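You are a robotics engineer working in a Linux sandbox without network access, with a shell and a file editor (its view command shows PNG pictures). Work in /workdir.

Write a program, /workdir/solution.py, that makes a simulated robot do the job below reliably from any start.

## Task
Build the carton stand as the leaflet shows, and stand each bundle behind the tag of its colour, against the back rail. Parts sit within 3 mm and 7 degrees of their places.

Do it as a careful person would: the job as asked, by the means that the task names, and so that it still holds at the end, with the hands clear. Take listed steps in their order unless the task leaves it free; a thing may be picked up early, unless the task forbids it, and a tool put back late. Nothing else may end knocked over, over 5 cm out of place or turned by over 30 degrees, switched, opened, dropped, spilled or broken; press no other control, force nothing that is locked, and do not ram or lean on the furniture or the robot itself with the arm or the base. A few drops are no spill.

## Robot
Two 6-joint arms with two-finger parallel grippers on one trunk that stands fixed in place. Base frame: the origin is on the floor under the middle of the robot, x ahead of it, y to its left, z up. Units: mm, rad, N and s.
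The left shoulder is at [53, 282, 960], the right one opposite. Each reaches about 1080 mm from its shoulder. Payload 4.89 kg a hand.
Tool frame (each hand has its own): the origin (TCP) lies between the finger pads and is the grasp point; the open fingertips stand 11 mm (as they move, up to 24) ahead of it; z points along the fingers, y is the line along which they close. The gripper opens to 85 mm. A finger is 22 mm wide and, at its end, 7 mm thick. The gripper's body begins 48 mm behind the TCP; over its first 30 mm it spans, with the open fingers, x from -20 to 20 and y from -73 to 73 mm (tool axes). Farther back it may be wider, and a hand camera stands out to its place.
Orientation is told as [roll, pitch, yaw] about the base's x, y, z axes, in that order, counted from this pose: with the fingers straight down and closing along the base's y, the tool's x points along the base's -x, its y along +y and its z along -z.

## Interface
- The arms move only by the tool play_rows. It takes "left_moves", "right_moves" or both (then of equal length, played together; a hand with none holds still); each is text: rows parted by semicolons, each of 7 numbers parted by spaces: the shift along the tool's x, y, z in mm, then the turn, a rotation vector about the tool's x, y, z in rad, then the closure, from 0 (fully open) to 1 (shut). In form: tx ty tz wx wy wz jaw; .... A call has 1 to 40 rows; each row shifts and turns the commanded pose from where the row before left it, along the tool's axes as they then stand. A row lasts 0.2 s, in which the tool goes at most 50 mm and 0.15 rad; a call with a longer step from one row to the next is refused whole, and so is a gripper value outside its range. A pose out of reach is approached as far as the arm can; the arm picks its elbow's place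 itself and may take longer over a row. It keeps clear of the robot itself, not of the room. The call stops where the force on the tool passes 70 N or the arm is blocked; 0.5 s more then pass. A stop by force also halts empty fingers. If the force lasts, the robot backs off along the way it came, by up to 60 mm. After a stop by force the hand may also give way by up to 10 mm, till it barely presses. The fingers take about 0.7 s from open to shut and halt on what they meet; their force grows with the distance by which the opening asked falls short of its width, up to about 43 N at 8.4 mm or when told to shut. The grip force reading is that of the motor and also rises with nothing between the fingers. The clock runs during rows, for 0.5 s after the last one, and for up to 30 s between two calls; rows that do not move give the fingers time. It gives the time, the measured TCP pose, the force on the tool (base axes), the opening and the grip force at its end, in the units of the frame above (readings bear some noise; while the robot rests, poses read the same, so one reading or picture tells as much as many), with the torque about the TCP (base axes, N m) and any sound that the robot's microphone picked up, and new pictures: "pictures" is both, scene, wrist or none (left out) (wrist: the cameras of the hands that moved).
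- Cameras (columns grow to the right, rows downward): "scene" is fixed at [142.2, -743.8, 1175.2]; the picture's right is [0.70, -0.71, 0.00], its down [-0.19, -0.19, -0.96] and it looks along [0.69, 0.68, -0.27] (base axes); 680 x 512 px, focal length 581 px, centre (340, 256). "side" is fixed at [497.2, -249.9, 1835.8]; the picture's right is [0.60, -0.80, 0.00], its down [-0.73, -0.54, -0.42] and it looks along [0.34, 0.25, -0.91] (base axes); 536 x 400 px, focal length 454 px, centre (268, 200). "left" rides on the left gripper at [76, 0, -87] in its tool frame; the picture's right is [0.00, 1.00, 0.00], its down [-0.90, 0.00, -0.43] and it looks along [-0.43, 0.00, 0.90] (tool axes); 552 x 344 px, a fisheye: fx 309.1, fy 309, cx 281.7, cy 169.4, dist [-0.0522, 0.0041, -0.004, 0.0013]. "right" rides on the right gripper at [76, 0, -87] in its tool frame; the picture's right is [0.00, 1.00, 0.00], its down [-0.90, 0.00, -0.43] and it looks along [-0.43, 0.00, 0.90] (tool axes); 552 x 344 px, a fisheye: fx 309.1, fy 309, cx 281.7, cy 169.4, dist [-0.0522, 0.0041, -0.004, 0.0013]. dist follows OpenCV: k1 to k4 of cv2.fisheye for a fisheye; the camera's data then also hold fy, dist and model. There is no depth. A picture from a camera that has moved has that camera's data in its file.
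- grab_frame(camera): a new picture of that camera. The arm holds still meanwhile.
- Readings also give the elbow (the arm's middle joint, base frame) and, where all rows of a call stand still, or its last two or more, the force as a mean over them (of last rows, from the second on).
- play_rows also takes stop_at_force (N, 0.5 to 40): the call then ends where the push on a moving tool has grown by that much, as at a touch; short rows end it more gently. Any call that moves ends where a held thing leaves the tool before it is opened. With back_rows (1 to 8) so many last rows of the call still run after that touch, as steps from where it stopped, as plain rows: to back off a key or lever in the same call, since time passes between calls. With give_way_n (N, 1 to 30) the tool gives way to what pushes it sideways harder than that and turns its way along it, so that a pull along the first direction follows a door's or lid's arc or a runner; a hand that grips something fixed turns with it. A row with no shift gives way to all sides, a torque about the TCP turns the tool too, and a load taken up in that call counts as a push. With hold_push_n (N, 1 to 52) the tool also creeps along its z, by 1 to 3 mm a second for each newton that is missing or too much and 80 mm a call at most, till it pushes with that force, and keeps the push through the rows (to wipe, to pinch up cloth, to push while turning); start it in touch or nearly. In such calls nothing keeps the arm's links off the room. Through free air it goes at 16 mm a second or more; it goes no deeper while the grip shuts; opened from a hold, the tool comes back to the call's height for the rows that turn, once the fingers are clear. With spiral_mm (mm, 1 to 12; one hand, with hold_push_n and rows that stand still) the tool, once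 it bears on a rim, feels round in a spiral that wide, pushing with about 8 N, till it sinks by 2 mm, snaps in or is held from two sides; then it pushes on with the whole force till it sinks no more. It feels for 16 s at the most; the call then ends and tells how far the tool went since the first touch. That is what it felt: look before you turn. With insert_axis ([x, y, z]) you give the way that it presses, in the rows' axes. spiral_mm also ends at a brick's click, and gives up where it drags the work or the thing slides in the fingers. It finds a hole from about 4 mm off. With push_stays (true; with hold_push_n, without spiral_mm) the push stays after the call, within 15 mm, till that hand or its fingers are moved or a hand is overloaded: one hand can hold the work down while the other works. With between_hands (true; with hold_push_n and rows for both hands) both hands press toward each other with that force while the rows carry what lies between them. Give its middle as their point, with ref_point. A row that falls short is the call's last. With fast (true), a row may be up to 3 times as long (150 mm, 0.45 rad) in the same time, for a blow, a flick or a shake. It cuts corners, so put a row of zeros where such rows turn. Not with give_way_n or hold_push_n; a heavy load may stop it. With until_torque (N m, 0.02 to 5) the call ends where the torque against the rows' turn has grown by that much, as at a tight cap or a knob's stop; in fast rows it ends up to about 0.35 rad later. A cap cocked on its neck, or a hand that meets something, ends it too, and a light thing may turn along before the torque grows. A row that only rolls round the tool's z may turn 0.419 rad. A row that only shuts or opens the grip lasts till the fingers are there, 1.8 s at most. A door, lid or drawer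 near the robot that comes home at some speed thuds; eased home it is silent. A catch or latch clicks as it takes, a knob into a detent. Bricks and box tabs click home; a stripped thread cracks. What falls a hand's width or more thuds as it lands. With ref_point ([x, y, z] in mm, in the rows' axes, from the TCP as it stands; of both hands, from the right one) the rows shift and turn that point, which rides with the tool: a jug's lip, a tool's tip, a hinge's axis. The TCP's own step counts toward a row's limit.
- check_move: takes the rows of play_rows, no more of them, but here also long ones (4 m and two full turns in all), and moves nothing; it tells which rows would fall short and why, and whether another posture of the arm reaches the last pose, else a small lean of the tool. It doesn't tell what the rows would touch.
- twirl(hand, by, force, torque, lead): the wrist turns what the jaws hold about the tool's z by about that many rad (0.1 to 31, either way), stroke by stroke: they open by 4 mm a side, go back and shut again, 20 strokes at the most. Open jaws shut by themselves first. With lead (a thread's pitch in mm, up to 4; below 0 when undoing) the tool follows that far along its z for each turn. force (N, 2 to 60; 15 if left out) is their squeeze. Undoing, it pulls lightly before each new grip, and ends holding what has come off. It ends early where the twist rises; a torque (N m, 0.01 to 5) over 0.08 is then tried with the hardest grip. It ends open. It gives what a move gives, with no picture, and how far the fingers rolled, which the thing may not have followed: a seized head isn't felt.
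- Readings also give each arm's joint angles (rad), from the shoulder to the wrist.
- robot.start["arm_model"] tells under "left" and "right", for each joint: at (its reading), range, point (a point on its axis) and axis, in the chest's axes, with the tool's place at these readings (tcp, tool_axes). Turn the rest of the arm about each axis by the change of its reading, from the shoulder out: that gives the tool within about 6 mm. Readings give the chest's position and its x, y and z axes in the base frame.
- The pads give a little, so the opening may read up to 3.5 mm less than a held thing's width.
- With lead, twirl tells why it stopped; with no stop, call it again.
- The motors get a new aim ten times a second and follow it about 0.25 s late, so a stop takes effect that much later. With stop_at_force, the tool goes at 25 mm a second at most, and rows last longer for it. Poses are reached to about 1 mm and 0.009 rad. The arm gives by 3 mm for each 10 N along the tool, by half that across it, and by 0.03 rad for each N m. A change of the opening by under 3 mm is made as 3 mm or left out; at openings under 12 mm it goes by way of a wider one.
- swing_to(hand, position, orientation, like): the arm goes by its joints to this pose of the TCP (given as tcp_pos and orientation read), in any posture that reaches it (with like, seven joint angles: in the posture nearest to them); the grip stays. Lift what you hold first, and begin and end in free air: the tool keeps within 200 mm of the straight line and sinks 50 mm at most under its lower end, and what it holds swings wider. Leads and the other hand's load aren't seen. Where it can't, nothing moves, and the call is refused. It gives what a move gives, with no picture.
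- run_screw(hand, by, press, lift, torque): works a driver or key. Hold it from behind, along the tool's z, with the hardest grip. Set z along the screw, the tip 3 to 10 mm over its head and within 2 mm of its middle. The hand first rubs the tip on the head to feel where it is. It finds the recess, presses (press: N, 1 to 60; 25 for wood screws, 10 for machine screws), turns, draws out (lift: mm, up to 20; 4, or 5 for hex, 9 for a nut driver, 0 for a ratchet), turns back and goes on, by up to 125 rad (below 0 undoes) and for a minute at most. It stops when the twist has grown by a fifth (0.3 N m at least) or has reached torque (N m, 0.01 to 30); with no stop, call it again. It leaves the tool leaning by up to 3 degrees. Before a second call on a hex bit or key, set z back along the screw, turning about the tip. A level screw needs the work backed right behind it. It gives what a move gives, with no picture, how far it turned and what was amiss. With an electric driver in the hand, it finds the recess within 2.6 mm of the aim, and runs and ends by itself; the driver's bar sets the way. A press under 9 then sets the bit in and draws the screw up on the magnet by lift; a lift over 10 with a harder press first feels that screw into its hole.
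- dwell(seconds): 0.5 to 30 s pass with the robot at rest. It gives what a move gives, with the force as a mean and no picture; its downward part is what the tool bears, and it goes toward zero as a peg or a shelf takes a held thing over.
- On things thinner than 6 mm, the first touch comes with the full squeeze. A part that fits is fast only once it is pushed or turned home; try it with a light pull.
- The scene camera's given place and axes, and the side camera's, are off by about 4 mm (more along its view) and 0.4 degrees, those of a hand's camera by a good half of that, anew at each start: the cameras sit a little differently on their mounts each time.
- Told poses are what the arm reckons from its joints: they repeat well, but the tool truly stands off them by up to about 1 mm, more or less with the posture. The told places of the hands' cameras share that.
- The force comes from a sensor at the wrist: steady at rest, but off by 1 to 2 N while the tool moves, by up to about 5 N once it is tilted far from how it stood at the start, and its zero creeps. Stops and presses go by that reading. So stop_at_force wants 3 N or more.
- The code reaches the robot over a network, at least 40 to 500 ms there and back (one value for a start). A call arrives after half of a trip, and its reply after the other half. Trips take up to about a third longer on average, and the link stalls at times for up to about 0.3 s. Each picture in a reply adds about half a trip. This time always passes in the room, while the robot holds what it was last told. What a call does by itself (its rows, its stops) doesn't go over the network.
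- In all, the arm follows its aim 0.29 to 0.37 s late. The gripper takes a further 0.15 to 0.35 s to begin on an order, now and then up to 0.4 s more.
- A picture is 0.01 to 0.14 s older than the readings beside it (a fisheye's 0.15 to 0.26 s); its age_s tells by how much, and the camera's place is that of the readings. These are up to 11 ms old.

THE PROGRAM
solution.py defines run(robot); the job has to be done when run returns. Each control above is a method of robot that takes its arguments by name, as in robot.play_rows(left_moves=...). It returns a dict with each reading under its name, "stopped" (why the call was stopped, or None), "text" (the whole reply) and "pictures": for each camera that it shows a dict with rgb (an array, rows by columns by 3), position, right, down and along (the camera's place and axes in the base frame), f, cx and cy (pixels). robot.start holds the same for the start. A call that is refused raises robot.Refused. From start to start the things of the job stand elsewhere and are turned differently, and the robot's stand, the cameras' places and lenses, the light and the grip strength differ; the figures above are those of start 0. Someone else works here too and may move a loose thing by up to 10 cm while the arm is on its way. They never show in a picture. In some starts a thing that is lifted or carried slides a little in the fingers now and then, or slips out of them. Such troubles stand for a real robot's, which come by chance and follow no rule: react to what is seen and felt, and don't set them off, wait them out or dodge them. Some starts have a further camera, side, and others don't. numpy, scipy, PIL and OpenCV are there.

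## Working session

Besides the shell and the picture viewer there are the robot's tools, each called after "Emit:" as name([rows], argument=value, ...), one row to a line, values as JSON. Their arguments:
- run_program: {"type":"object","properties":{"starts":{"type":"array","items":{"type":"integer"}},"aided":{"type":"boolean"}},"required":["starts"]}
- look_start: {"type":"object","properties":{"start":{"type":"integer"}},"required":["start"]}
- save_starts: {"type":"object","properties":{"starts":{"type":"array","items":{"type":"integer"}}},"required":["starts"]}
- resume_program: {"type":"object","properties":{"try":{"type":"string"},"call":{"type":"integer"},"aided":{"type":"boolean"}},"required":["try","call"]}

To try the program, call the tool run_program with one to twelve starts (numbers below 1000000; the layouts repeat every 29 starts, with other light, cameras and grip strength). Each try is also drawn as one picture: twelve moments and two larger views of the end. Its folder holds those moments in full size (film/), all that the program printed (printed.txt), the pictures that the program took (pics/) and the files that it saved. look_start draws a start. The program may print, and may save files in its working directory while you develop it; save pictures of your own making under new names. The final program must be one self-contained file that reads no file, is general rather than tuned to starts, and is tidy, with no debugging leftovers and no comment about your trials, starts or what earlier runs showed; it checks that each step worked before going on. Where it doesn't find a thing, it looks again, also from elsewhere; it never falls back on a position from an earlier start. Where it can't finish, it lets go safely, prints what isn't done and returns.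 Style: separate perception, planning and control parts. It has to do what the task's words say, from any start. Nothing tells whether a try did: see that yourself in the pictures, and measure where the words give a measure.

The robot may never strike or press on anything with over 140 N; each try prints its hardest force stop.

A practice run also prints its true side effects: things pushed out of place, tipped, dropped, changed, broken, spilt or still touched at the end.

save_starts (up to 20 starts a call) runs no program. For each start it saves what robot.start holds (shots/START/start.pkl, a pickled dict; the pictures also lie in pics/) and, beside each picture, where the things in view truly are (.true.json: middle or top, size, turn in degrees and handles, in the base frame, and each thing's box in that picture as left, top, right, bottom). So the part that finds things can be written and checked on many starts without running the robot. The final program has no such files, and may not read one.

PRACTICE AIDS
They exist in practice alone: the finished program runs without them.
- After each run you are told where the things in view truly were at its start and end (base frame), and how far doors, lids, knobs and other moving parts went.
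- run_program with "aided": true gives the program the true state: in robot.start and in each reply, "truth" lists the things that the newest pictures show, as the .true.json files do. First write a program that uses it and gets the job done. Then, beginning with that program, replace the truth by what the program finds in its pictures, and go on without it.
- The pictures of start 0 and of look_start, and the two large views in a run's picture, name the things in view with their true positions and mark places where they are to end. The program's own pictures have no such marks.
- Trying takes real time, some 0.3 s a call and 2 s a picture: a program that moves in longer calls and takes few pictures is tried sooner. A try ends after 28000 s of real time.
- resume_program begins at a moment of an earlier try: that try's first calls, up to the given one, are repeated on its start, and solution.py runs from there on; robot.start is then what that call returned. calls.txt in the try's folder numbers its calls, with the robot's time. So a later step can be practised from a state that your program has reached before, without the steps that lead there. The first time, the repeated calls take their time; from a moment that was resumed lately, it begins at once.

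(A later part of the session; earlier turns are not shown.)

View /workdir/dev/a.png

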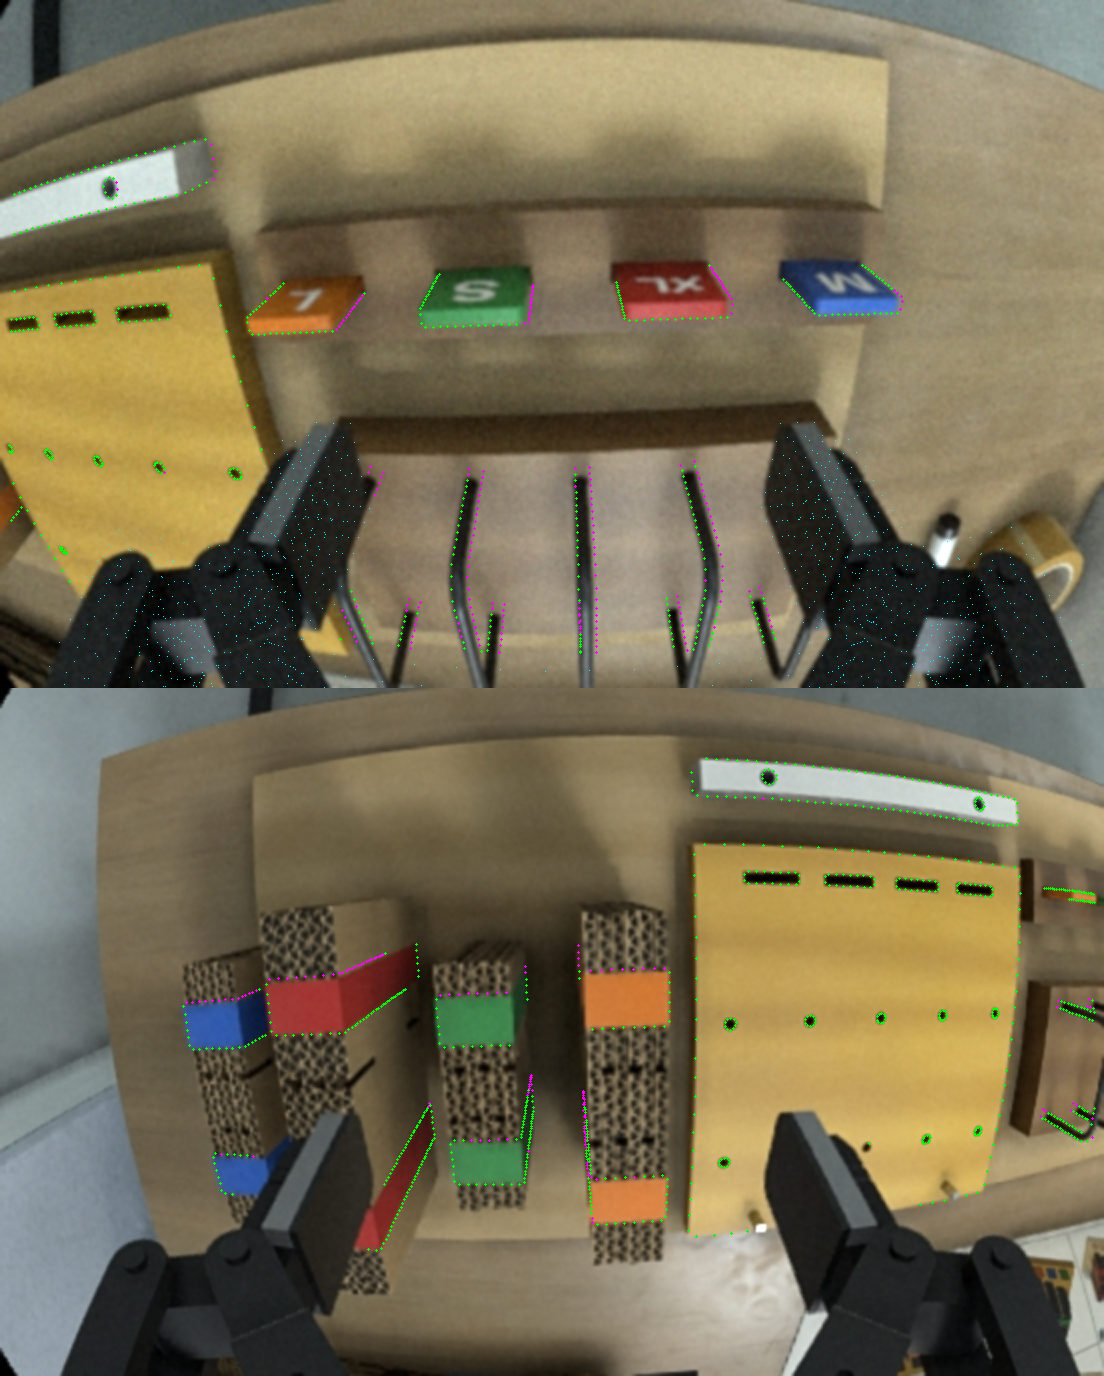

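```bash
cd /workdir && ls -la . src dev && cat dev/build.sh && cat src/a_geometry.py src/b_kit.py
```

```text
.:
total 68
drwxr-xr-x  8 agent agent  4096 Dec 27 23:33 .
drwxr-xr-x 22 root  root   4096 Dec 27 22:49 ..
drwxr-xr-x  2 agent agent  4096 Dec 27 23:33 dev
drwxr-xr-x  2 agent agent  4096 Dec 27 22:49 pics
drwxr-xr-x  6 agent agent  4096 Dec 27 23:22 runs
drwxr-xr-x 31 agent agent  4096 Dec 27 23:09 shots
-rw-r--r--  1 agent agent 31849 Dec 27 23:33 solution.py
drwxr-xr-x  2 agent agent  4096 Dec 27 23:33 src
drwxr-xr-x  3 agent agent  4096 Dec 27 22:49 start0

dev:
total 3300
drwxr-xr-x 2 agent agent    4096 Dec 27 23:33 .
drwxr-xr-x 8 agent agent    4096 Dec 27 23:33 ..
-rw-r--r-- 1 agent agent 1707931 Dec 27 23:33 a.png
-rw-r--r-- 1 agent agent 1593968 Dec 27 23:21 b.png
-rwxr-xr-x 1 agent agent     258 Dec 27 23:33 build.sh
-rw-r--r-- 1 agent agent    1592 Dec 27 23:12 cam0.py
-rw-r--r-- 1 agent agent       0 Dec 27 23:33 hooks.py
-rw-r--r-- 1 agent agent    1038 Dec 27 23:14 kin0.py
-rw-r--r-- 1 agent agent    2341 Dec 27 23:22 lib0.py
-rw-r--r-- 1 agent agent   31849 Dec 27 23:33 main.py
-rw-r--r-- 1 agent agent     777 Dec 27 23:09 sheet.py
-rw-r--r-- 1 agent agent     862 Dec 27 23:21 sil.py
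-rw-r--r-- 1 agent agent    1024 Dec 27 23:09 truths.py
-rw-r--r-- 1 agent agent    1618 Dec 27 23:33 util.py

src:
total 48
drwxr-xr-x 2 agent agent  4096 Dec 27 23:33 .
drwxr-xr-x 8 agent agent  4096 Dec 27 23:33 ..
-rw-r--r-- 1 agent agent  5231 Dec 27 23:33 a_geometry.py
-rw-r--r-- 1 agent agent  7533 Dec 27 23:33 b_kit.py
-rw-r--r-- 1 agent agent  5106 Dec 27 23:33 c_robot.py
-rw-r--r-- 1 agent agent 13979 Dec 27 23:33 d_perception.py
#!/bin/bash
# build.sh [final]: concatenates src into solution.py (with dev hooks unless final)
cd /workdir; cat src/*.py > dev/main.py
if [ "$1" = final ]; then cp dev/main.py solution.py; else cat dev/main.py dev/hooks.py ${1:+dev/$1.py} > solution.py; fi
"""Builds the carton stand as its leaflet shows and stands the four bundles in it.

The parts of the program, in order:
  geometry    poses, boxes, the kit as the leaflet gives it, the arm and the hand
  perception  finds the parts in the hand cameras' pictures and fits their shapes to the edges
  planning    chooses grasps, viewpoints and paths that are in reach and keep clear
  control     plays the planned motions on the robot
  job         takes the leaflet's steps in order and checks each one
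Units are mm, rad and N. A pose is a 4 x 4 matrix in the robot's base frame.
"""
import itertools
from collections import namedtuple
from functools import lru_cache

import cv2
import numpy as np
from scipy.spatial.transform import Rotation

# ======================================================================================
# Geometry
# ======================================================================================

X, Y, Z = np.eye(3)
DEG = np.pi / 180
HANDS = ("left", "right")


def unit(v):
    return v / (np.linalg.norm(v, axis=-1, keepdims=True) + 1e-12)


def turn(rotvec):
    return cv2.Rodrigues(np.asarray(rotvec, float))[0]


def rotvec_of(rotation):
    return Rotation.from_matrix(rotation).as_rotvec()


def pose(position=(0, 0, 0), rotation=np.eye(3)):
    matrix = np.eye(4)
    matrix[:3, :3], matrix[:3, 3] = rotation, position
    return matrix


def inverse(a):
    return pose(-a[:3, :3].T @ a[:3, 3], a[:3, :3].T)


def apply(a, points):
    return np.asarray(points, float) @ a[:3, :3].T + a[:3, 3]


def shifted(a, shift):
    return pose(a[:3, 3] + shift, a[:3, :3])


def nudged(a, twist):
    """The pose shifted by twist[:3] and turned about its own origin by twist[3:]."""
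    return pose(a[:3, 3] + twist[:3], turn(twist[3:]) @ a[:3, :3])


def twist_between(a, b):
    return np.r_[b[:3, 3] - a[:3, 3], rotvec_of(b[:3, :3] @ a[:3, :3].T)]


def gap_between(a, b):
    """The distance and the angle between two poses."""
    twist = twist_between(a, b)
    return np.linalg.norm(twist[:3]), np.linalg.norm(twist[3:])


def frame(y_axis, z_axis):
    """The rotation with this z axis whose y axis lies nearest to the given one."""
    x_axis = unit(np.cross(y_axis, z_axis))
    return np.column_stack([x_axis, np.cross(unit(z_axis), x_axis), unit(z_axis)])


class Boxes:
    """A set of oriented boxes."""

    def __init__(self, centres=(), halves=(), axes=None):
        self.centres = np.array(centres, float).reshape(-1, 3)
        self.halves = np.array(halves, float).reshape(-1, 3)
        self.axes = np.tile(np.eye(3), (len(self.centres), 1, 1)) if axes is None else axes

    @staticmethod
    def spanning(*spans):
        """Boxes along the axes, each given as (x0, x1, y0, y1, z0, z1)."""
        spans = np.array(spans, float).reshape(-1, 3, 2)
        return Boxes(spans.mean(2), abs(spans[..., 1] - spans[..., 0]) / 2)

    @staticmethod
    def bar(a, b, across, width, thickness):
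        """One box from a to b, of this width along the direction across."""
        a, b = np.array(a, float), np.array(b, float)
        halves = [thickness / 2, width / 2, np.linalg.norm(b - a) / 2]
        return Boxes((a + b) / 2, halves, frame(across, b - a)[None])

    @staticmethod
    def joined(sets):
        sets = [Boxes(), *sets]
        return Boxes(*(np.concatenate([getattr(s, name) for s in sets]) for name in ("centres", "halves", "axes")))

    def at(self, where):
        return Boxes(apply(where, self.centres), self.halves, where[:3, :3] @ self.axes)

    def grown(self, by):
        return Boxes(self.centres, self.halves + by, self.axes)

    def only(self, keep):
        return Boxes(self.centres[keep], self.halves[keep], self.axes[keep])

    def _local(self, points):
        return (points[None] - self.centres[:, None]) @ self.axes

    def distances(self, points):
        """Signed distance from each box (rows) to each point (columns)."""
        excess = abs(self._local(points)) - self.halves[:, None]
        outside = np.maximum(excess, 0)
        return np.sqrt(np.einsum("bpk,bpk->bp", outside, outside)) + np.minimum(excess.max(2), 0)

    def hides(self, eye, points):
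        """Which points have a box between them and the eye."""
        start = self._local(eye[None])
        way = self._local(points) - start + 1e-9
        first, second = (-self.halves[:, None] - start) / way, (self.halves[:, None] - start) / way
        enter, leave = np.minimum(first, second).max(2), np.maximum(first, second).min(2)
        return ((enter < leave) & (enter < 1) & (leave > 0)).any(0)

    def corners(self):
        signs = np.array(list(itertools.product((-1, 1), repeat=3)))
        return self.centres[:, None] + (signs * self.halves[:, None]) @ self.axes.transpose(0, 2, 1)

    def skin(self, spacing):
        """Points spread over the boxes' faces."""
        points = []
        for centre, half, axes in zip(self.centres, self.halves, self.axes):
            ticks = [np.linspace(-1, 1, int(np.ceil(2 * h / spacing)) + 1) for h in half]
            grid = np.stack(np.meshgrid(*ticks), -1).reshape(-1, 3)
            points.append(centre + (grid[abs(grid).max(1) > 0.999] * half) @ axes.T)
        return np.concatenate(points)


# ---- The kit -------------------------------------------------------------------------
# Each part's origin is the middle of its foot, the base's the middle of its top. As built,
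# x points from the tags to the back rail, y to the left and z up.

BASE_HALF, BASE_THICKNESS = 125.0, 20.0
HOLE_ROWS, HOLE_COLUMNS, HOLE_RADIUS, HOLE_DEPTH = (-20.0, 70.0), (104.0, 52.0, 0.0, -52.0, -104.0), 3.4, 18.0
SLOT_ROW, SLOT_HALF, SLOT_DEPTH = -106.0, (3.5, 17.5), 18.0
PIN_ROW, PIN_OFFSET, PIN_RADIUS, PIN_HEIGHT = 112.0, 80.0, 4.0, 20.0
HOOP_HALF_SPAN, HOOP_HEIGHT, HOOP_BEND, WIRE_RADIUS = 45.0, 86.0, 12.0, 3.0
RAIL_SIZE, RAIL_HOLE_RADIUS = (18.0, 240.0, 28.0), 4.5
TAG_SIZE = (6.0, 34.0, 50.0)
BUNDLE_THICKNESS, BAND_AT, BAND_WIDTH = 34.0, 0.28, 24.0
BAYS = {"green": 78.0, "blue": 26.0, "orange": -26.0, "red": -78.0}
BUNDLE_SIZES = {"green": (125.0, 100.0), "blue": (145.0, 110.0), "orange": (165.0, 122.0), "red": (185.0, 136.0)}
HOLDER_FLOOR, HOLDER_TOP = 4.0, 18.0  # over the board: where hoops and tags stand, and the holders' tops
BOARD_THICKNESS = 8.0

FLAT, WIRE, TIP = range(3)


class Shape:
    """What a part looks like: boxes for its body, and points on the edges that a camera can see."""

    def __init__(self, kind, tint, boxes, symmetric=True):
        self.kind, self.tint, self.boxes, self.symmetric = kind, tint, boxes, symmetric
        self.faces, self.wires, self.openings, self._samples = [], [], [], []

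    def _edge(self, point, along, outward, normal=(0, 0, 0), beside=(0, 0, 0), form=FLAT, tint=None):
        self._samples.append((point, along, outward, normal, beside, form, tint or self.tint))

    def rectangle(self, centre, half_a, half_b, folds=(False, False), opening=False, tint=None, spacing=4.0):
        """A face of the part's tint, or an opening in one; its normal is half_a x half_b.

        folds tells, for the sides at +-half_a and +-half_b, whether the tint goes on round the corner.
        """
        centre, normal = np.array(centre, float), unit(np.cross(half_a, half_b))
        corners = centre + np.array([half_a + half_b, half_a - half_b, -half_a - half_b, half_b - half_a])
        (self.openings if opening else self.faces).append((corners, normal))
        for out, along, fold in ((half_a, half_b, folds[0]), (half_b, half_a, folds[1])):
            count = max(2, round(2 * np.linalg.norm(along) / spacing))
            for side, step in itertools.product((1, -1), (np.arange(count) + 0.5) * 2 / count - 1):
                outward = side * unit(out)
                self._edge(centre + side * out + step * along, unit(along), -outward if opening else outward,
                           normal, outward * fold, tint=tint)

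    def hole(self, centre, radius, normal=Z, tint=None):
        angles = np.arange(10) * 2 * np.pi / 10
        spokes = np.outer(np.cos(angles), X) + np.outer(np.sin(angles), Y)
        self.openings.append((centre + radius * spokes, normal))
        for spoke in spokes:
            self._edge(centre + radius * spoke, np.cross(normal, spoke), -spoke, normal, tint=tint)

    def block(self, centre, half, open_along_x=False, spacing=4.0):
        """A box in the part's tint; without its two ends along x it is a band."""
        for axis, side in itertools.product(range(int(open_along_x), 3), (1, -1)):
            a, b = (axis + 1) % 3, (axis + 2) % 3
            folds = tuple(not (open_along_x and k == 0) for k in (a, b))
            self.rectangle(centre + side * half[axis] * np.eye(3)[axis], side * half[a] * np.eye(3)[a],
                           half[b] * np.eye(3)[b], folds, spacing=spacing)

    def wire(self, path, spacing=4.0):
        """A round wire along the path, with round ends."""
        for a, b in zip(path, path[1:]):
            self.wires.append(np.array([a, b]))
            count = max(1, round(np.linalg.norm(b - a) / spacing))
            for side, step in itertools.product((1, -1), (np.arange(count) + 0.5) / count):
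                self._edge(a + step * (b - a), side * unit(b - a), (0, 0, 0), form=WIRE)
        for end, inner in ((path[0], path[1]), (path[-1], path[-2])):
            for _ in range(3):
                self._edge(end, (0, 0, 0), unit(end - inner), form=TIP)

    def finished(self):
        columns = [np.array(column) for column in zip(*self._samples)]
        self.points, self.along, self.outward, self.normals, self.beside, self.forms, self.tints = columns
        self.skin = self.boxes.skin(6.0 if self.kind in ("hoop", "tag") else 12.0)
        corners = self.boxes.corners().reshape(-1, 3)
        self.middle = (corners.min(0) + corners.max(0)) / 2
        return self


def standing_box(size):
    return Boxes(Z * size[2] / 2, np.array(size) / 2)


def base_shape():
    pins = [(PIN_ROW - PIN_RADIUS, PIN_ROW + PIN_RADIUS, y - PIN_RADIUS, y + PIN_RADIUS, 0, PIN_HEIGHT)
            for y in (PIN_OFFSET, -PIN_OFFSET)]
    plate = (-BASE_HALF, BASE_HALF, -BASE_HALF, BASE_HALF, -BASE_THICKNESS, 0)
    shape = Shape("base", "yellow", Boxes.spanning(plate, *pins), symmetric=False)
    shape.rectangle((0, 0, 0), BASE_HALF * X, BASE_HALF * Y, spacing=12.0)
    for x, y in itertools.product(HOLE_ROWS, HOLE_COLUMNS):
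        shape.hole(np.array([x, y, 0]), HOLE_RADIUS, tint="bright")
    for y in BAYS.values():
        shape.rectangle((SLOT_ROW, y, 0), SLOT_HALF[0] * X, SLOT_HALF[1] * Y, opening=True, tint="bright", spacing=5.0)
    return shape.finished()


def hoop_shape():
    bar, r = HOOP_HEIGHT - WIRE_RADIUS, WIRE_RADIUS
    half = [np.array([HOOP_HALF_SPAN, 0, r])]
    for angle in np.linspace(0, np.pi / 2, 5):
        half.append(np.array([HOOP_HALF_SPAN - HOOP_BEND * (1 - np.cos(angle)), 0, bar - HOOP_BEND * (1 - np.sin(angle))]))
    path = half + [point * [-1, 1, 1] for point in half[::-1]]
    outline = [path[0] - r * Z, path[1], path[5], path[6], path[10], path[11] - r * Z]
    shape = Shape("hoop", "dark", Boxes.joined(Boxes.bar(a, b, Y, 2 * r, 2 * r) for a, b in zip(outline, outline[1:])))
    shape.wire(path)
    return shape.finished()


def rail_shape():
    shape = Shape("rail", "grey", standing_box(RAIL_SIZE))
    shape.block(Z * RAIL_SIZE[2] / 2, np.array(RAIL_SIZE) / 2, spacing=6.0)
    for y, (z, normal) in itertools.product((PIN_OFFSET, -PIN_OFFSET), ((RAIL_SIZE[2], Z), (0, -Z))):
        shape.hole(np.array([0, y, z]), RAIL_HOLE_RADIUS, normal, tint="bright")
    return shape.finished()


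def tag_shape(colour):
    shape = Shape("tag", colour, standing_box(TAG_SIZE), symmetric=False)
    shape.block(Z * TAG_SIZE[2] / 2, np.array(TAG_SIZE) / 2, spacing=2.5)
    return shape.finished()


def bundle_shape(colour):
    length, height = BUNDLE_SIZES[colour]
    shape = Shape("bundle", colour, standing_box((length, BUNDLE_THICKNESS, height)))
    for side in (1, -1):
        shape.block(np.array([side * BAND_AT * length, 0, height / 2]),
                    np.array([BAND_WIDTH, BUNDLE_THICKNESS, height]) / 2, open_along_x=True)
    return shape.finished()


class Part:
    """One thing of the kit and where it was last seen."""

    def __init__(self, name, shape, where=None):
        self.name, self.shape, self.pose = name, shape, where
        self.holder = Boxes()  # the piece of the holder that it stands or stood in
        self.seat = None  # its place in the base's frame, once it has been put there

    @property
    def kind(self):
        return self.shape.kind

    def boxes(self):
        return self.shape.boxes.at(self.pose)

    def middle(self):
        return apply(self.pose, self.shape.middle)
```

```bash
cd /workdir && cat src/c_robot.py src/d_perception.py
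```

```text
# ---- The arm and the hand ------------------------------------------------------------

SHOULDERS = {"left": np.array([60.0, 420.0, 960.0]), "right": np.array([60.0, -420.0, 960.0])}
UPPER_ARM, FOREARM, WRIST_LINK, WRIST_TO_TCP = 425.0, 392.0, 100.0, 242.0
WRIST_INSET, FOREARM_INSET = 134.0, 7.0
FINGERS_DOWN = np.diag([-1.0, 1.0, -1.0])
FULL_GAP = 85.0
CAMERA_ON_TOOL = pose((76, 0, -87), np.column_stack([Y, unit(np.array([-0.902, 0, -0.431])),
                                                     unit(np.array([-0.431, 0, 0.902]))]))

Posture = namedtuple("Posture", "stretch bend roll joints")


def posture(hand, tool):
    """How the arm stands, elbow up, for a pose of its tool.

    stretch is the distance that the upper arm and the forearm span, bend the sine of the middle
    wrist joint, roll the last joint's angle, joints the points from the elbow to the gripper.
    """
    inward = -1.0 if hand == "left" else 1.0
    pointing = tool[:3, 2]
    centre = tool[:3, 3] - WRIST_TO_TCP * pointing - SHOULDERS[hand]
    heading = np.arctan2(centre[1], centre[0]) - inward * np.arcsin(min(1.0, WRIST_INSET / np.hypot(*centre[:2])))
    ahead = np.array([np.cos(heading), np.sin(heading), 0])
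    aside = np.array([-ahead[1], ahead[0], 0])
    link = np.array([-pointing[2] * aside[1], pointing[2] * aside[0], pointing[0] * aside[1] - pointing[1] * aside[0]])
    bend = np.linalg.norm(link)
    link = link / (bend + 1e-9)
    wrist = centre - WRIST_LINK * link
    stretch = np.hypot(wrist @ ahead, wrist[2])
    cosine = (stretch ** 2 + UPPER_ARM ** 2 - FOREARM ** 2) / (2 * stretch * UPPER_ARM)
    rise = np.arctan2(wrist[2], wrist @ ahead) + np.arccos(np.clip(cosine, -1, 1))
    elbow = UPPER_ARM * (np.cos(rise) * ahead + np.sin(rise) * Z) + inward * FOREARM_INSET * aside
    joints = [elbow, wrist - inward * (WRIST_INSET - FOREARM_INSET) * aside, wrist, centre, centre + 130 * pointing]
    roll = np.arctan2(link @ tool[:3, 1], -link @ tool[:3, 0])
    return Posture(stretch, bend, roll, np.array(joints) + SHOULDERS[hand])


def arm_balls(hand, tool):
    """The forearm and the wrist as centres and radii of balls."""
    elbow, forearm_end, wrist, centre, flange = posture(hand, tool).joints
    chains = [(elbow, forearm_end, 10), (forearm_end + 20 * unit(forearm_end - wrist), wrist, 5),
              (wrist + 15 * unit(wrist - centre), centre, 4), (centre + 25 * unit(centre - flange), flange, 6)]
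    centres = np.concatenate([np.linspace(a, b, count) for a, b, count in chains])
    return centres, np.r_[np.full(19, 46.0), np.full(6, 42.0)]


def arm_boxes(hand, tool):
    joints = posture(hand, tool).joints
    bars = [Boxes.bar(a - 40 * unit(b - a), b + 40 * unit(b - a), unit(np.cross(b - a, Z + 0.01 * X)), 84, 84)
            for a, b in zip(joints[:3], joints[1:4])]
    return Boxes.joined(bars + [Boxes.spanning((-38, 38, -38, 38, -300, -160)).at(tool)])


def fingertip(gap):
    """How far the fingertips stand ahead of the TCP at this opening."""
    return 24.3 - 57.5 * (1 - np.sqrt(1 - ((gap / 2 - 5.5) / 57.5) ** 2))


@lru_cache(maxsize=None)
def gripper_boxes(gap):
    """The gripper in its tool frame, for an opening in whole mm; the last box is the camera."""
    tip, inner = fingertip(gap), gap / 2
    elbow_y, elbow_z = np.interp(gap, (0, 43, 85), (57, 62, 63)), np.interp(gap, (0, 43, 85), (-65, -77, -90))
    parts = []
    for s in (1, -1):
        parts += [Boxes.spanning((-11, 11, s * inner, s * (inner + 7.5), tip - 38, tip),
                                 (-10, 10, s * (inner + 7.5), s * (inner + 13.5), tip - 41, tip - 5.5),
                                 (-15, 15, s * (inner + 1), s * (inner + 31), tip - 54, tip - 42)),
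                  Boxes.bar((0, s * (inner + 26), tip - 47), (0, s * elbow_y, elbow_z), X, 27, 12),
                  Boxes.bar((0, s * (inner + 8), tip - 52), (0, s * 13, -77), X, 39, 13),
                  Boxes.bar((0, s * (elbow_y + 6), elbow_z), (0, s * 30, -84), X, 27, 16)]
    parts += [Boxes.spanning((-19, 19, -26, 26, -103, -49), (-19, 19, -42, 42, -103, -70),
                             (-36, 36, -36, 36, -160, -103), (-55, -31, -19, 19, -121, -84)),
              Boxes.bar((38, 0, -123), (70, 0, -109), Y, 16, 9),
              Boxes([0, 0, -12], [20, 13, 13]).at(CAMERA_ON_TOOL)]
    return Boxes.joined(parts)


@lru_cache(maxsize=None)
def gripper_skin(gap):
    boxes = gripper_boxes(gap)
    fingers = boxes.centres[:, 2] > -42
    return np.concatenate([boxes.only(fingers).skin(6.0), boxes.only(~fingers).skin(14.0)])


class Arm:
    """Where an arm stands, what it holds and how its camera truly sits on it."""

    def __init__(self, hand):
        self.hand, self.tool, self.gap = hand, None, FULL_GAP
        self.held, self.in_hand = None, None  # the part, and its pose in the tool frame
        self.camera_fix = np.eye(4)

    def boxes(self, with_camera=True):
        gripper = gripper_boxes(round(self.gap))
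        gripper = gripper if with_camera else gripper.only(slice(0, -2))
        return Boxes.joined([gripper.at(self.tool), arm_boxes(self.hand, self.tool)])


# ======================================================================================
# Perception
# ======================================================================================

# For each tint: the mix of red, green and blue that is high on it, and the least step that counts as an edge.
TINTS = {"yellow": ((0.6, 0.4, -1.0), 7.0), "bright": ((0.5, 0.5, 0.0), 12.0), "dark": ((-1.3, 0.0, 0.3), 12.0),
         "grey": ((-1.0, 0.0, 1.1), 7.0), "red": ((1.0, -1.25, 0.0), 8.0), "orange": ((1.0, -1.2, 0.0), 6.0),
         "green": ((-1.0, 1.0, 0.0), 9.0), "blue": ((-1.0, 0.0, 1.0), 10.0)}
HUES = {"yellow": (43, 10), "red": (2, 11), "orange": (25, 7), "green": (130, 35), "blue": (220, 25)}

# How far a fit may move a pose, as standard deviations of its twist.
RESTING = np.array([30, 30, 1.0, 0.005, 0.005, 0.3])
STANDING_LOOSE = np.array([30, 30, 1.0, 0.03, 0.03, 0.3])
FREE = np.array([10, 10, 10, 0.15, 0.15, 0.15])
ARM_ERROR = np.array([0.6, 0.6, 0.6, 0.001, 0.001, 0.001])
MOUNT_ERROR = np.array([3, 3, 4, 0.006, 0.006, 0.006])


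class Lens:
    """A camera's projection, in its own axes: right, down, along."""

    def __init__(self, picture):
        self.focal = np.array([picture["f"], picture.get("fy", picture["f"])])
        self.centre = np.array([picture["cx"], picture["cy"]])
        self.terms = np.r_[np.asarray(picture["dist"], float)[::-1], 1.0]
        self.size = np.array(picture["rgb"].shape[1::-1])

    def project(self, points):
        radius = np.hypot(points[..., 0], points[..., 1]) + 1e-9
        angle = np.minimum(np.arctan2(radius, points[..., 2]), 1.4)
        scale = angle * np.polyval(self.terms, angle ** 2) / radius
        return points[..., :2] * scale[..., None] * self.focal + self.centre

    def shows(self, pixels, border=4):
        return ((pixels > border) & (pixels < self.size - 1 - border)).all(-1)


class View:
    """One picture of a hand camera, with the camera's pose and the robot's own parts in its way."""

    def __init__(self, picture, arm, arms):
        self.hand, self.lens = arm.hand, Lens(picture)
        axes = frame(np.array(picture["down"], float), np.array(picture["along"], float))
        self.told = pose(picture["position"], axes)
        self.pose = self.told @ arm.camera_fix
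        self.blind = Boxes.joined(other.boxes(with_camera=other is not arm) for other in arms)
        rgb = cv2.GaussianBlur(np.asarray(picture["rgb"], np.float32), (0, 0), 0.6)
        self.rgb = rgb * (150 / max(np.percentile(rgb[..., 1], 90), 30))
        self._channels, self._likeness = {}, {}

    def project(self, points, camera=None):
        return self.lens.project(apply(inverse(self.pose if camera is None else camera), points))

    def channel(self, tint):
        if tint not in self._channels:
            self._channels[tint] = self.rgb @ np.float32(TINTS[tint][0])
        return self._channels[tint]

    def likeness(self, tint):
        """From 0 to about 1: how much each pixel looks like the tint."""
        if tint not in self._likeness:
            hue, _, value = cv2.split(cv2.cvtColor(cv2.GaussianBlur(self.rgb, (0, 0), 0.8), cv2.COLOR_RGB2HSV))
            if tint in HUES:
                middle, width = HUES[tint]
                saturation = np.ptp(self.rgb, axis=2) / (value + 15)
                like = np.exp(-0.5 * (((hue - middle + 180) % 360 - 180) / width) ** 2) * (saturation - 0.15) / 0.4
                if tint in ("red", "orange"):
                    like *= np.clip((self.channel(tint) / (value + 15) - 0.02) / 0.15, 0, 1)
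            elif tint == "grey":
                like = (2 * self.rgb[..., 2] - self.rgb[..., 0] - 60) / 100
            else:
                like = (self.channel(tint) + 130) / 80
            self._likeness[tint] = np.clip(like, 0, 1).astype(np.float32)
        return self._likeness[tint]


def sample(image, pixels):
    pixels = np.asarray(pixels, np.float32)
    return cv2.remap(image, pixels[..., 0], pixels[..., 1], cv2.INTER_LINEAR, borderMode=cv2.BORDER_REPLICATE)


def outline(shape, where, eye, blockers):
    """The shape's edge points that the eye sees, with their directions along and across the edge."""
    rotation = where[:3, :3]
    points = apply(where, shape.points)
    along, outward = shape.along @ rotation.T, shape.outward @ rotation.T
    sight = unit(points - eye)
    wire, tip = shape.forms == WIRE, shape.forms == TIP
    outward[wire] = unit(np.cross(along[wire], sight[wire]))
    along[tip] = unit(np.cross(outward[tip], sight[tip]))
    outward[tip] = np.cross(sight[tip], along[tip])
    points[wire | tip] += WIRE_RADIUS * outward[wire | tip]
    facing = -np.einsum("ij,ij->i", shape.normals @ rotation.T, sight)
    beside = -np.einsum("ij,ij->i", shape.beside @ rotation.T, sight)
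    seen = (wire | tip | ((facing > 0) & (beside <= 0))) & (np.linalg.norm(np.cross(along, sight), axis=1) > 0.3)
    index = np.flatnonzero(seen)
    hiding = Boxes.joined([blockers.grown(1.2), shape.boxes.at(where).grown(-1.0)])
    index = index[~hiding.hides(eye, points[index])]
    return index, points[index], along[index], outward[index]


Edges = namedtuple("Edges", "points slope miss found scale")


def find_edges(view, camera, shape, where, blockers, reach):
    """Looks across each visible edge of the shape, reach mm to both sides, for that edge in the picture.

    For each edge point: slope is how its picture moves outward as it shifts, miss how many pixels
    farther out the edge was found, found whether it was, and scale the pixels that 1 mm takes.
    """
    index, points, along, outward = outline(shape, where, camera[:3, 3], blockers)
    pixels = view.project(points, camera)
    keep = view.lens.shows(pixels)
    index, points, along, outward, pixels = (a[keep] for a in (index, points, along, outward, pixels))
    if not len(index):
        return Edges(points, points, np.zeros(0), np.zeros(0, bool), np.zeros(0))
    motion = np.stack([view.project(points + 0.1 * axis, camera) - pixels for axis in (X, Y, Z)], -1) / 0.1
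    tangent = unit(np.einsum("nij,nj->ni", motion, along))
    across = tangent[:, ::-1] * [1, -1]
    across *= np.sign(np.einsum("ni,nij,nj->n", across, motion, outward))[:, None]
    slope = np.einsum("ni,nij->nj", across, motion)
    scale = np.linalg.norm(slope, axis=1)
    span = np.clip(reach * scale, 2.0, 30.0)
    steps = np.arange(-np.ceil(span.max()) - 1.5, np.ceil(span.max()) + 1.6, 0.5)
    line = pixels[:, None] + steps[:, None] * across[:, None]
    profile, least = np.zeros(line.shape[:2]), np.zeros(len(index))
    for tint in set(shape.tints[index]):
        rows = shape.tints[index] == tint
        profile[rows] = np.mean([sample(view.channel(tint), line[rows] + k * tangent[rows, None]) for k in (-1, 0, 1)], 0)
        least[rows] = TINTS[tint][1]
    drop, steps = profile[:, :-4] - profile[:, 4:], steps[2:-2]
    peaks = (drop[:, 1:-1] >= drop[:, :-2]) & (drop[:, 1:-1] > drop[:, 2:]) & (abs(steps[1:-1]) <= span[:, None])
    worth = np.where(peaks, drop[:, 1:-1] * np.exp(-0.5 * (steps[1:-1] / (0.8 * span[:, None])) ** 2), 0)
    best, rows = worth.argmax(1) + 1, np.arange(len(index))
    before, top, after = (drop[rows, best + k] for k in (-1, 0, 1))
    miss = steps[best] + np.clip(0.25 * (after - before) / np.maximum(2 * top - before - after, 1e-6), -0.25, 0.25)
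    return Edges(points, slope, miss, (worth.max(1) > 0) & (top > least), scale)


def lever(edges, origin):
    """How each edge point's picture moves with a twist about the origin."""
    return np.hstack([edges.slope, np.cross(edges.points - origin, edges.slope)])


Fit = namedtuple("Fit", "pose support count spread")


def fit(views, items, others, reaches=(6, 4, 2.5, 1.5, 1), mounts=None):
    """Fits the poses of shapes to the edges in the views, all together; gives a Fit for each.

    items are (shape, first guess, leeway) and others the boxes that may hide them. Each view's own
    pose gives by the arm's error. With mounts, a dict, the cameras' true places on the hands are
    fitted too and entered there. support is the share of the visible edge points that were found,
    count their number, spread the standard deviation of the pose's twist.
    """
    hands = sorted({view.hand for view in views}) if mounts is not None else []
    leeway = np.concatenate([item[2] for item in items] + [ARM_ERROR] * len(views) + [MOUNT_ERROR] * len(hands))
    state = np.zeros((len(leeway) // 6, 6))
    for reach in (*reaches, None):
        poses = [nudged(item[1], twist) for item, twist in zip(items, state)]
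        normal, pull = np.diag(leeway ** -2.0), -state.ravel() / leeway ** 2
        hits, counts = np.zeros(len(items)), np.zeros(len(items))
        for (v, view), (i, (shape, _, _)) in itertools.product(enumerate(views, len(items)), enumerate(items)):
            m = len(items) + len(views) + hands.index(view.hand) if hands else None
            camera = nudged(view.pose @ nudged(np.eye(4), state[m]) if hands else view.pose, state[v])
            rest = [item[0].boxes.at(where) for k, (item, where) in enumerate(zip(items, poses)) if k != i]
            edges = find_edges(view, camera, shape, poses[i], Boxes.joined([others, view.blind, *rest]), reach or 1)
            rows = np.zeros((len(edges.miss), *state.shape))
            rows[:, i], rows[:, v] = lever(edges, poses[i][:3, 3]), -lever(edges, camera[:3, 3])
            if hands:
                rows[:, m] = rows[:, v] @ np.kron(np.eye(2), camera[:3, :3])
            rows = rows.reshape(len(rows), state.size)
            width = np.maximum(0.4 * (reach or 1) * edges.scale, 0.8)
            weight = edges.found / (1 + (edges.miss / width) ** 2) ** 2
            normal += (rows.T * weight) @ rows
            pull += rows.T @ (weight * edges.miss)
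            hits[i] += (edges.found & (abs(edges.miss) < np.maximum(0.8 * edges.scale, 1.2))).sum()
            counts[i] += len(weight)
        if reach:
            state += np.linalg.solve(normal, pull).reshape(-1, 6)
    if hands:
        mounts.update({hand: nudged(np.eye(4), twist) for hand, twist in zip(hands, state[-len(hands):])})
    spread = np.sqrt(np.diag(np.linalg.inv(normal))).reshape(-1, 6)
    return [Fit(poses[i], hits[i] / max(counts[i], 1), counts[i], spread[i]) for i in range(len(items))]


def top_pattern(shape, rest, heading, cell):
    """The shape from above as a template that sums to zero, and the height of what it shows."""
    rotation = turn(heading * Z) @ rest
    tops = [corners @ rotation.T for corners, normal in shape.faces if (rotation @ normal)[2] > 0.9]
    wires = [ends @ rotation.T for ends in shape.wires]
    height = max(piece[:, 2].max() for piece in tops + wires)
    half = int((np.linalg.norm(shape.boxes.corners().reshape(-1, 3) @ rest[:2].T, axis=1).max() + 16) / cell)
    inside, body = np.zeros((2, 2 * half + 1, 2 * half + 1), np.uint8)

    def pixels(points):
        return np.round((points[:, :2] / cell + half) * 16).astype(np.int32)

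    for corners in tops:
        cv2.fillConvexPoly(inside, pixels(corners), 1, shift=4)
    for corners, normal in shape.openings:
        if (rotation @ normal)[2] > 0.9:
            cv2.fillConvexPoly(inside, pixels(corners @ rotation.T), 0, shift=4)
    for ends in wires:
        if ends[:, 2].min() > height - 2:
            cv2.polylines(inside, [pixels(ends)], False, 1, max(1, int(2 * WIRE_RADIUS / cell) - 1), shift=4)
    for corners in shape.boxes.corners():
        cv2.fillConvexPoly(body, cv2.convexHull(pixels(corners @ rotation.T)), 1, shift=4)
    ring = int(10 / cell) * 2 + 1
    outside = cv2.dilate(body, np.ones((ring, ring), np.uint8)) * (1 - inside)
    return (inside / inside.sum() - outside / outside.sum()).astype(np.float32), height


def search(views, shape, rest, level, area, count, others=Boxes()):
    """First guesses at the shape's pose, best first, where it lies turned by rest on a top at this level.

    area is (x0, x1, y0, y1). The views are laid flat at the height of the shape's top and compared
    with its pattern at every heading.
    """
    cell = {"base": 4.0, "rail": 3.0, "bundle": 3.0}.get(shape.kind, 2.0)
    origin_z = level - (shape.boxes.corners().reshape(-1, 3) @ rest[2]).min()
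    template, height = top_pattern(shape, rest, 0, cell)
    pad = len(template) // 2
    xs, ys = (np.arange(low - pad * cell, high + pad * cell, cell) for low, high in (area[:2], area[2:]))
    plane = np.stack([*np.meshgrid(xs, ys), np.full((len(ys), len(xs)), origin_z + height)], -1)
    total, weights = np.zeros((2, *plane.shape[:2]), np.float32)
    for view in views:
        pixels = view.project(plane)
        coarse, hiding = plane[::4, ::4], Boxes.joined([view.blind, others]).grown(1.2)
        hidden = np.array([hiding.hides(view.pose[:3, 3], row) for row in coarse], np.float32)
        clear = cv2.resize(hidden, plane.shape[1::-1]) < 0.1
        weight = view.lens.shows(pixels) * clear * (300 / np.linalg.norm(plane - view.pose[:3, 3], axis=2)) ** 2
        total += weight * sample(view.likeness(shape.tint), pixels)
        weights += weight
    flat = (total + 0.03 * total.sum() / max(weights.sum(), 1e-6)) / (weights + 0.03)
    step = {"base": 5, "rail": 3, "tag": 12}.get(shape.kind, 6) * DEG
    upright = rest[2, 2] > 0.9
    headings = np.arange(0, np.pi / 2 if shape.kind == "base" else np.pi if upright else 2 * np.pi, step)
    scores = np.array([cv2.matchTemplate(flat.astype(np.float32), top_pattern(shape, rest, heading, cell)[0], cv2.TM_CCORR)
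                       for heading in headings])
    best, which = scores.max(0), scores.argmax(0)
    guesses = []
    while len(guesses) < count and best.max() > 0.08:
        row, column = np.unravel_index(best.argmax(), best.shape)
        rotation = turn(headings[which[row, column]] * Z) @ rest
        guesses.append(pose((xs[column + pad], ys[row + pad], origin_z), rotation))
        cv2.circle(best, (int(column), int(row)), int(14 / cell), 0, -1)
    return guesses
```

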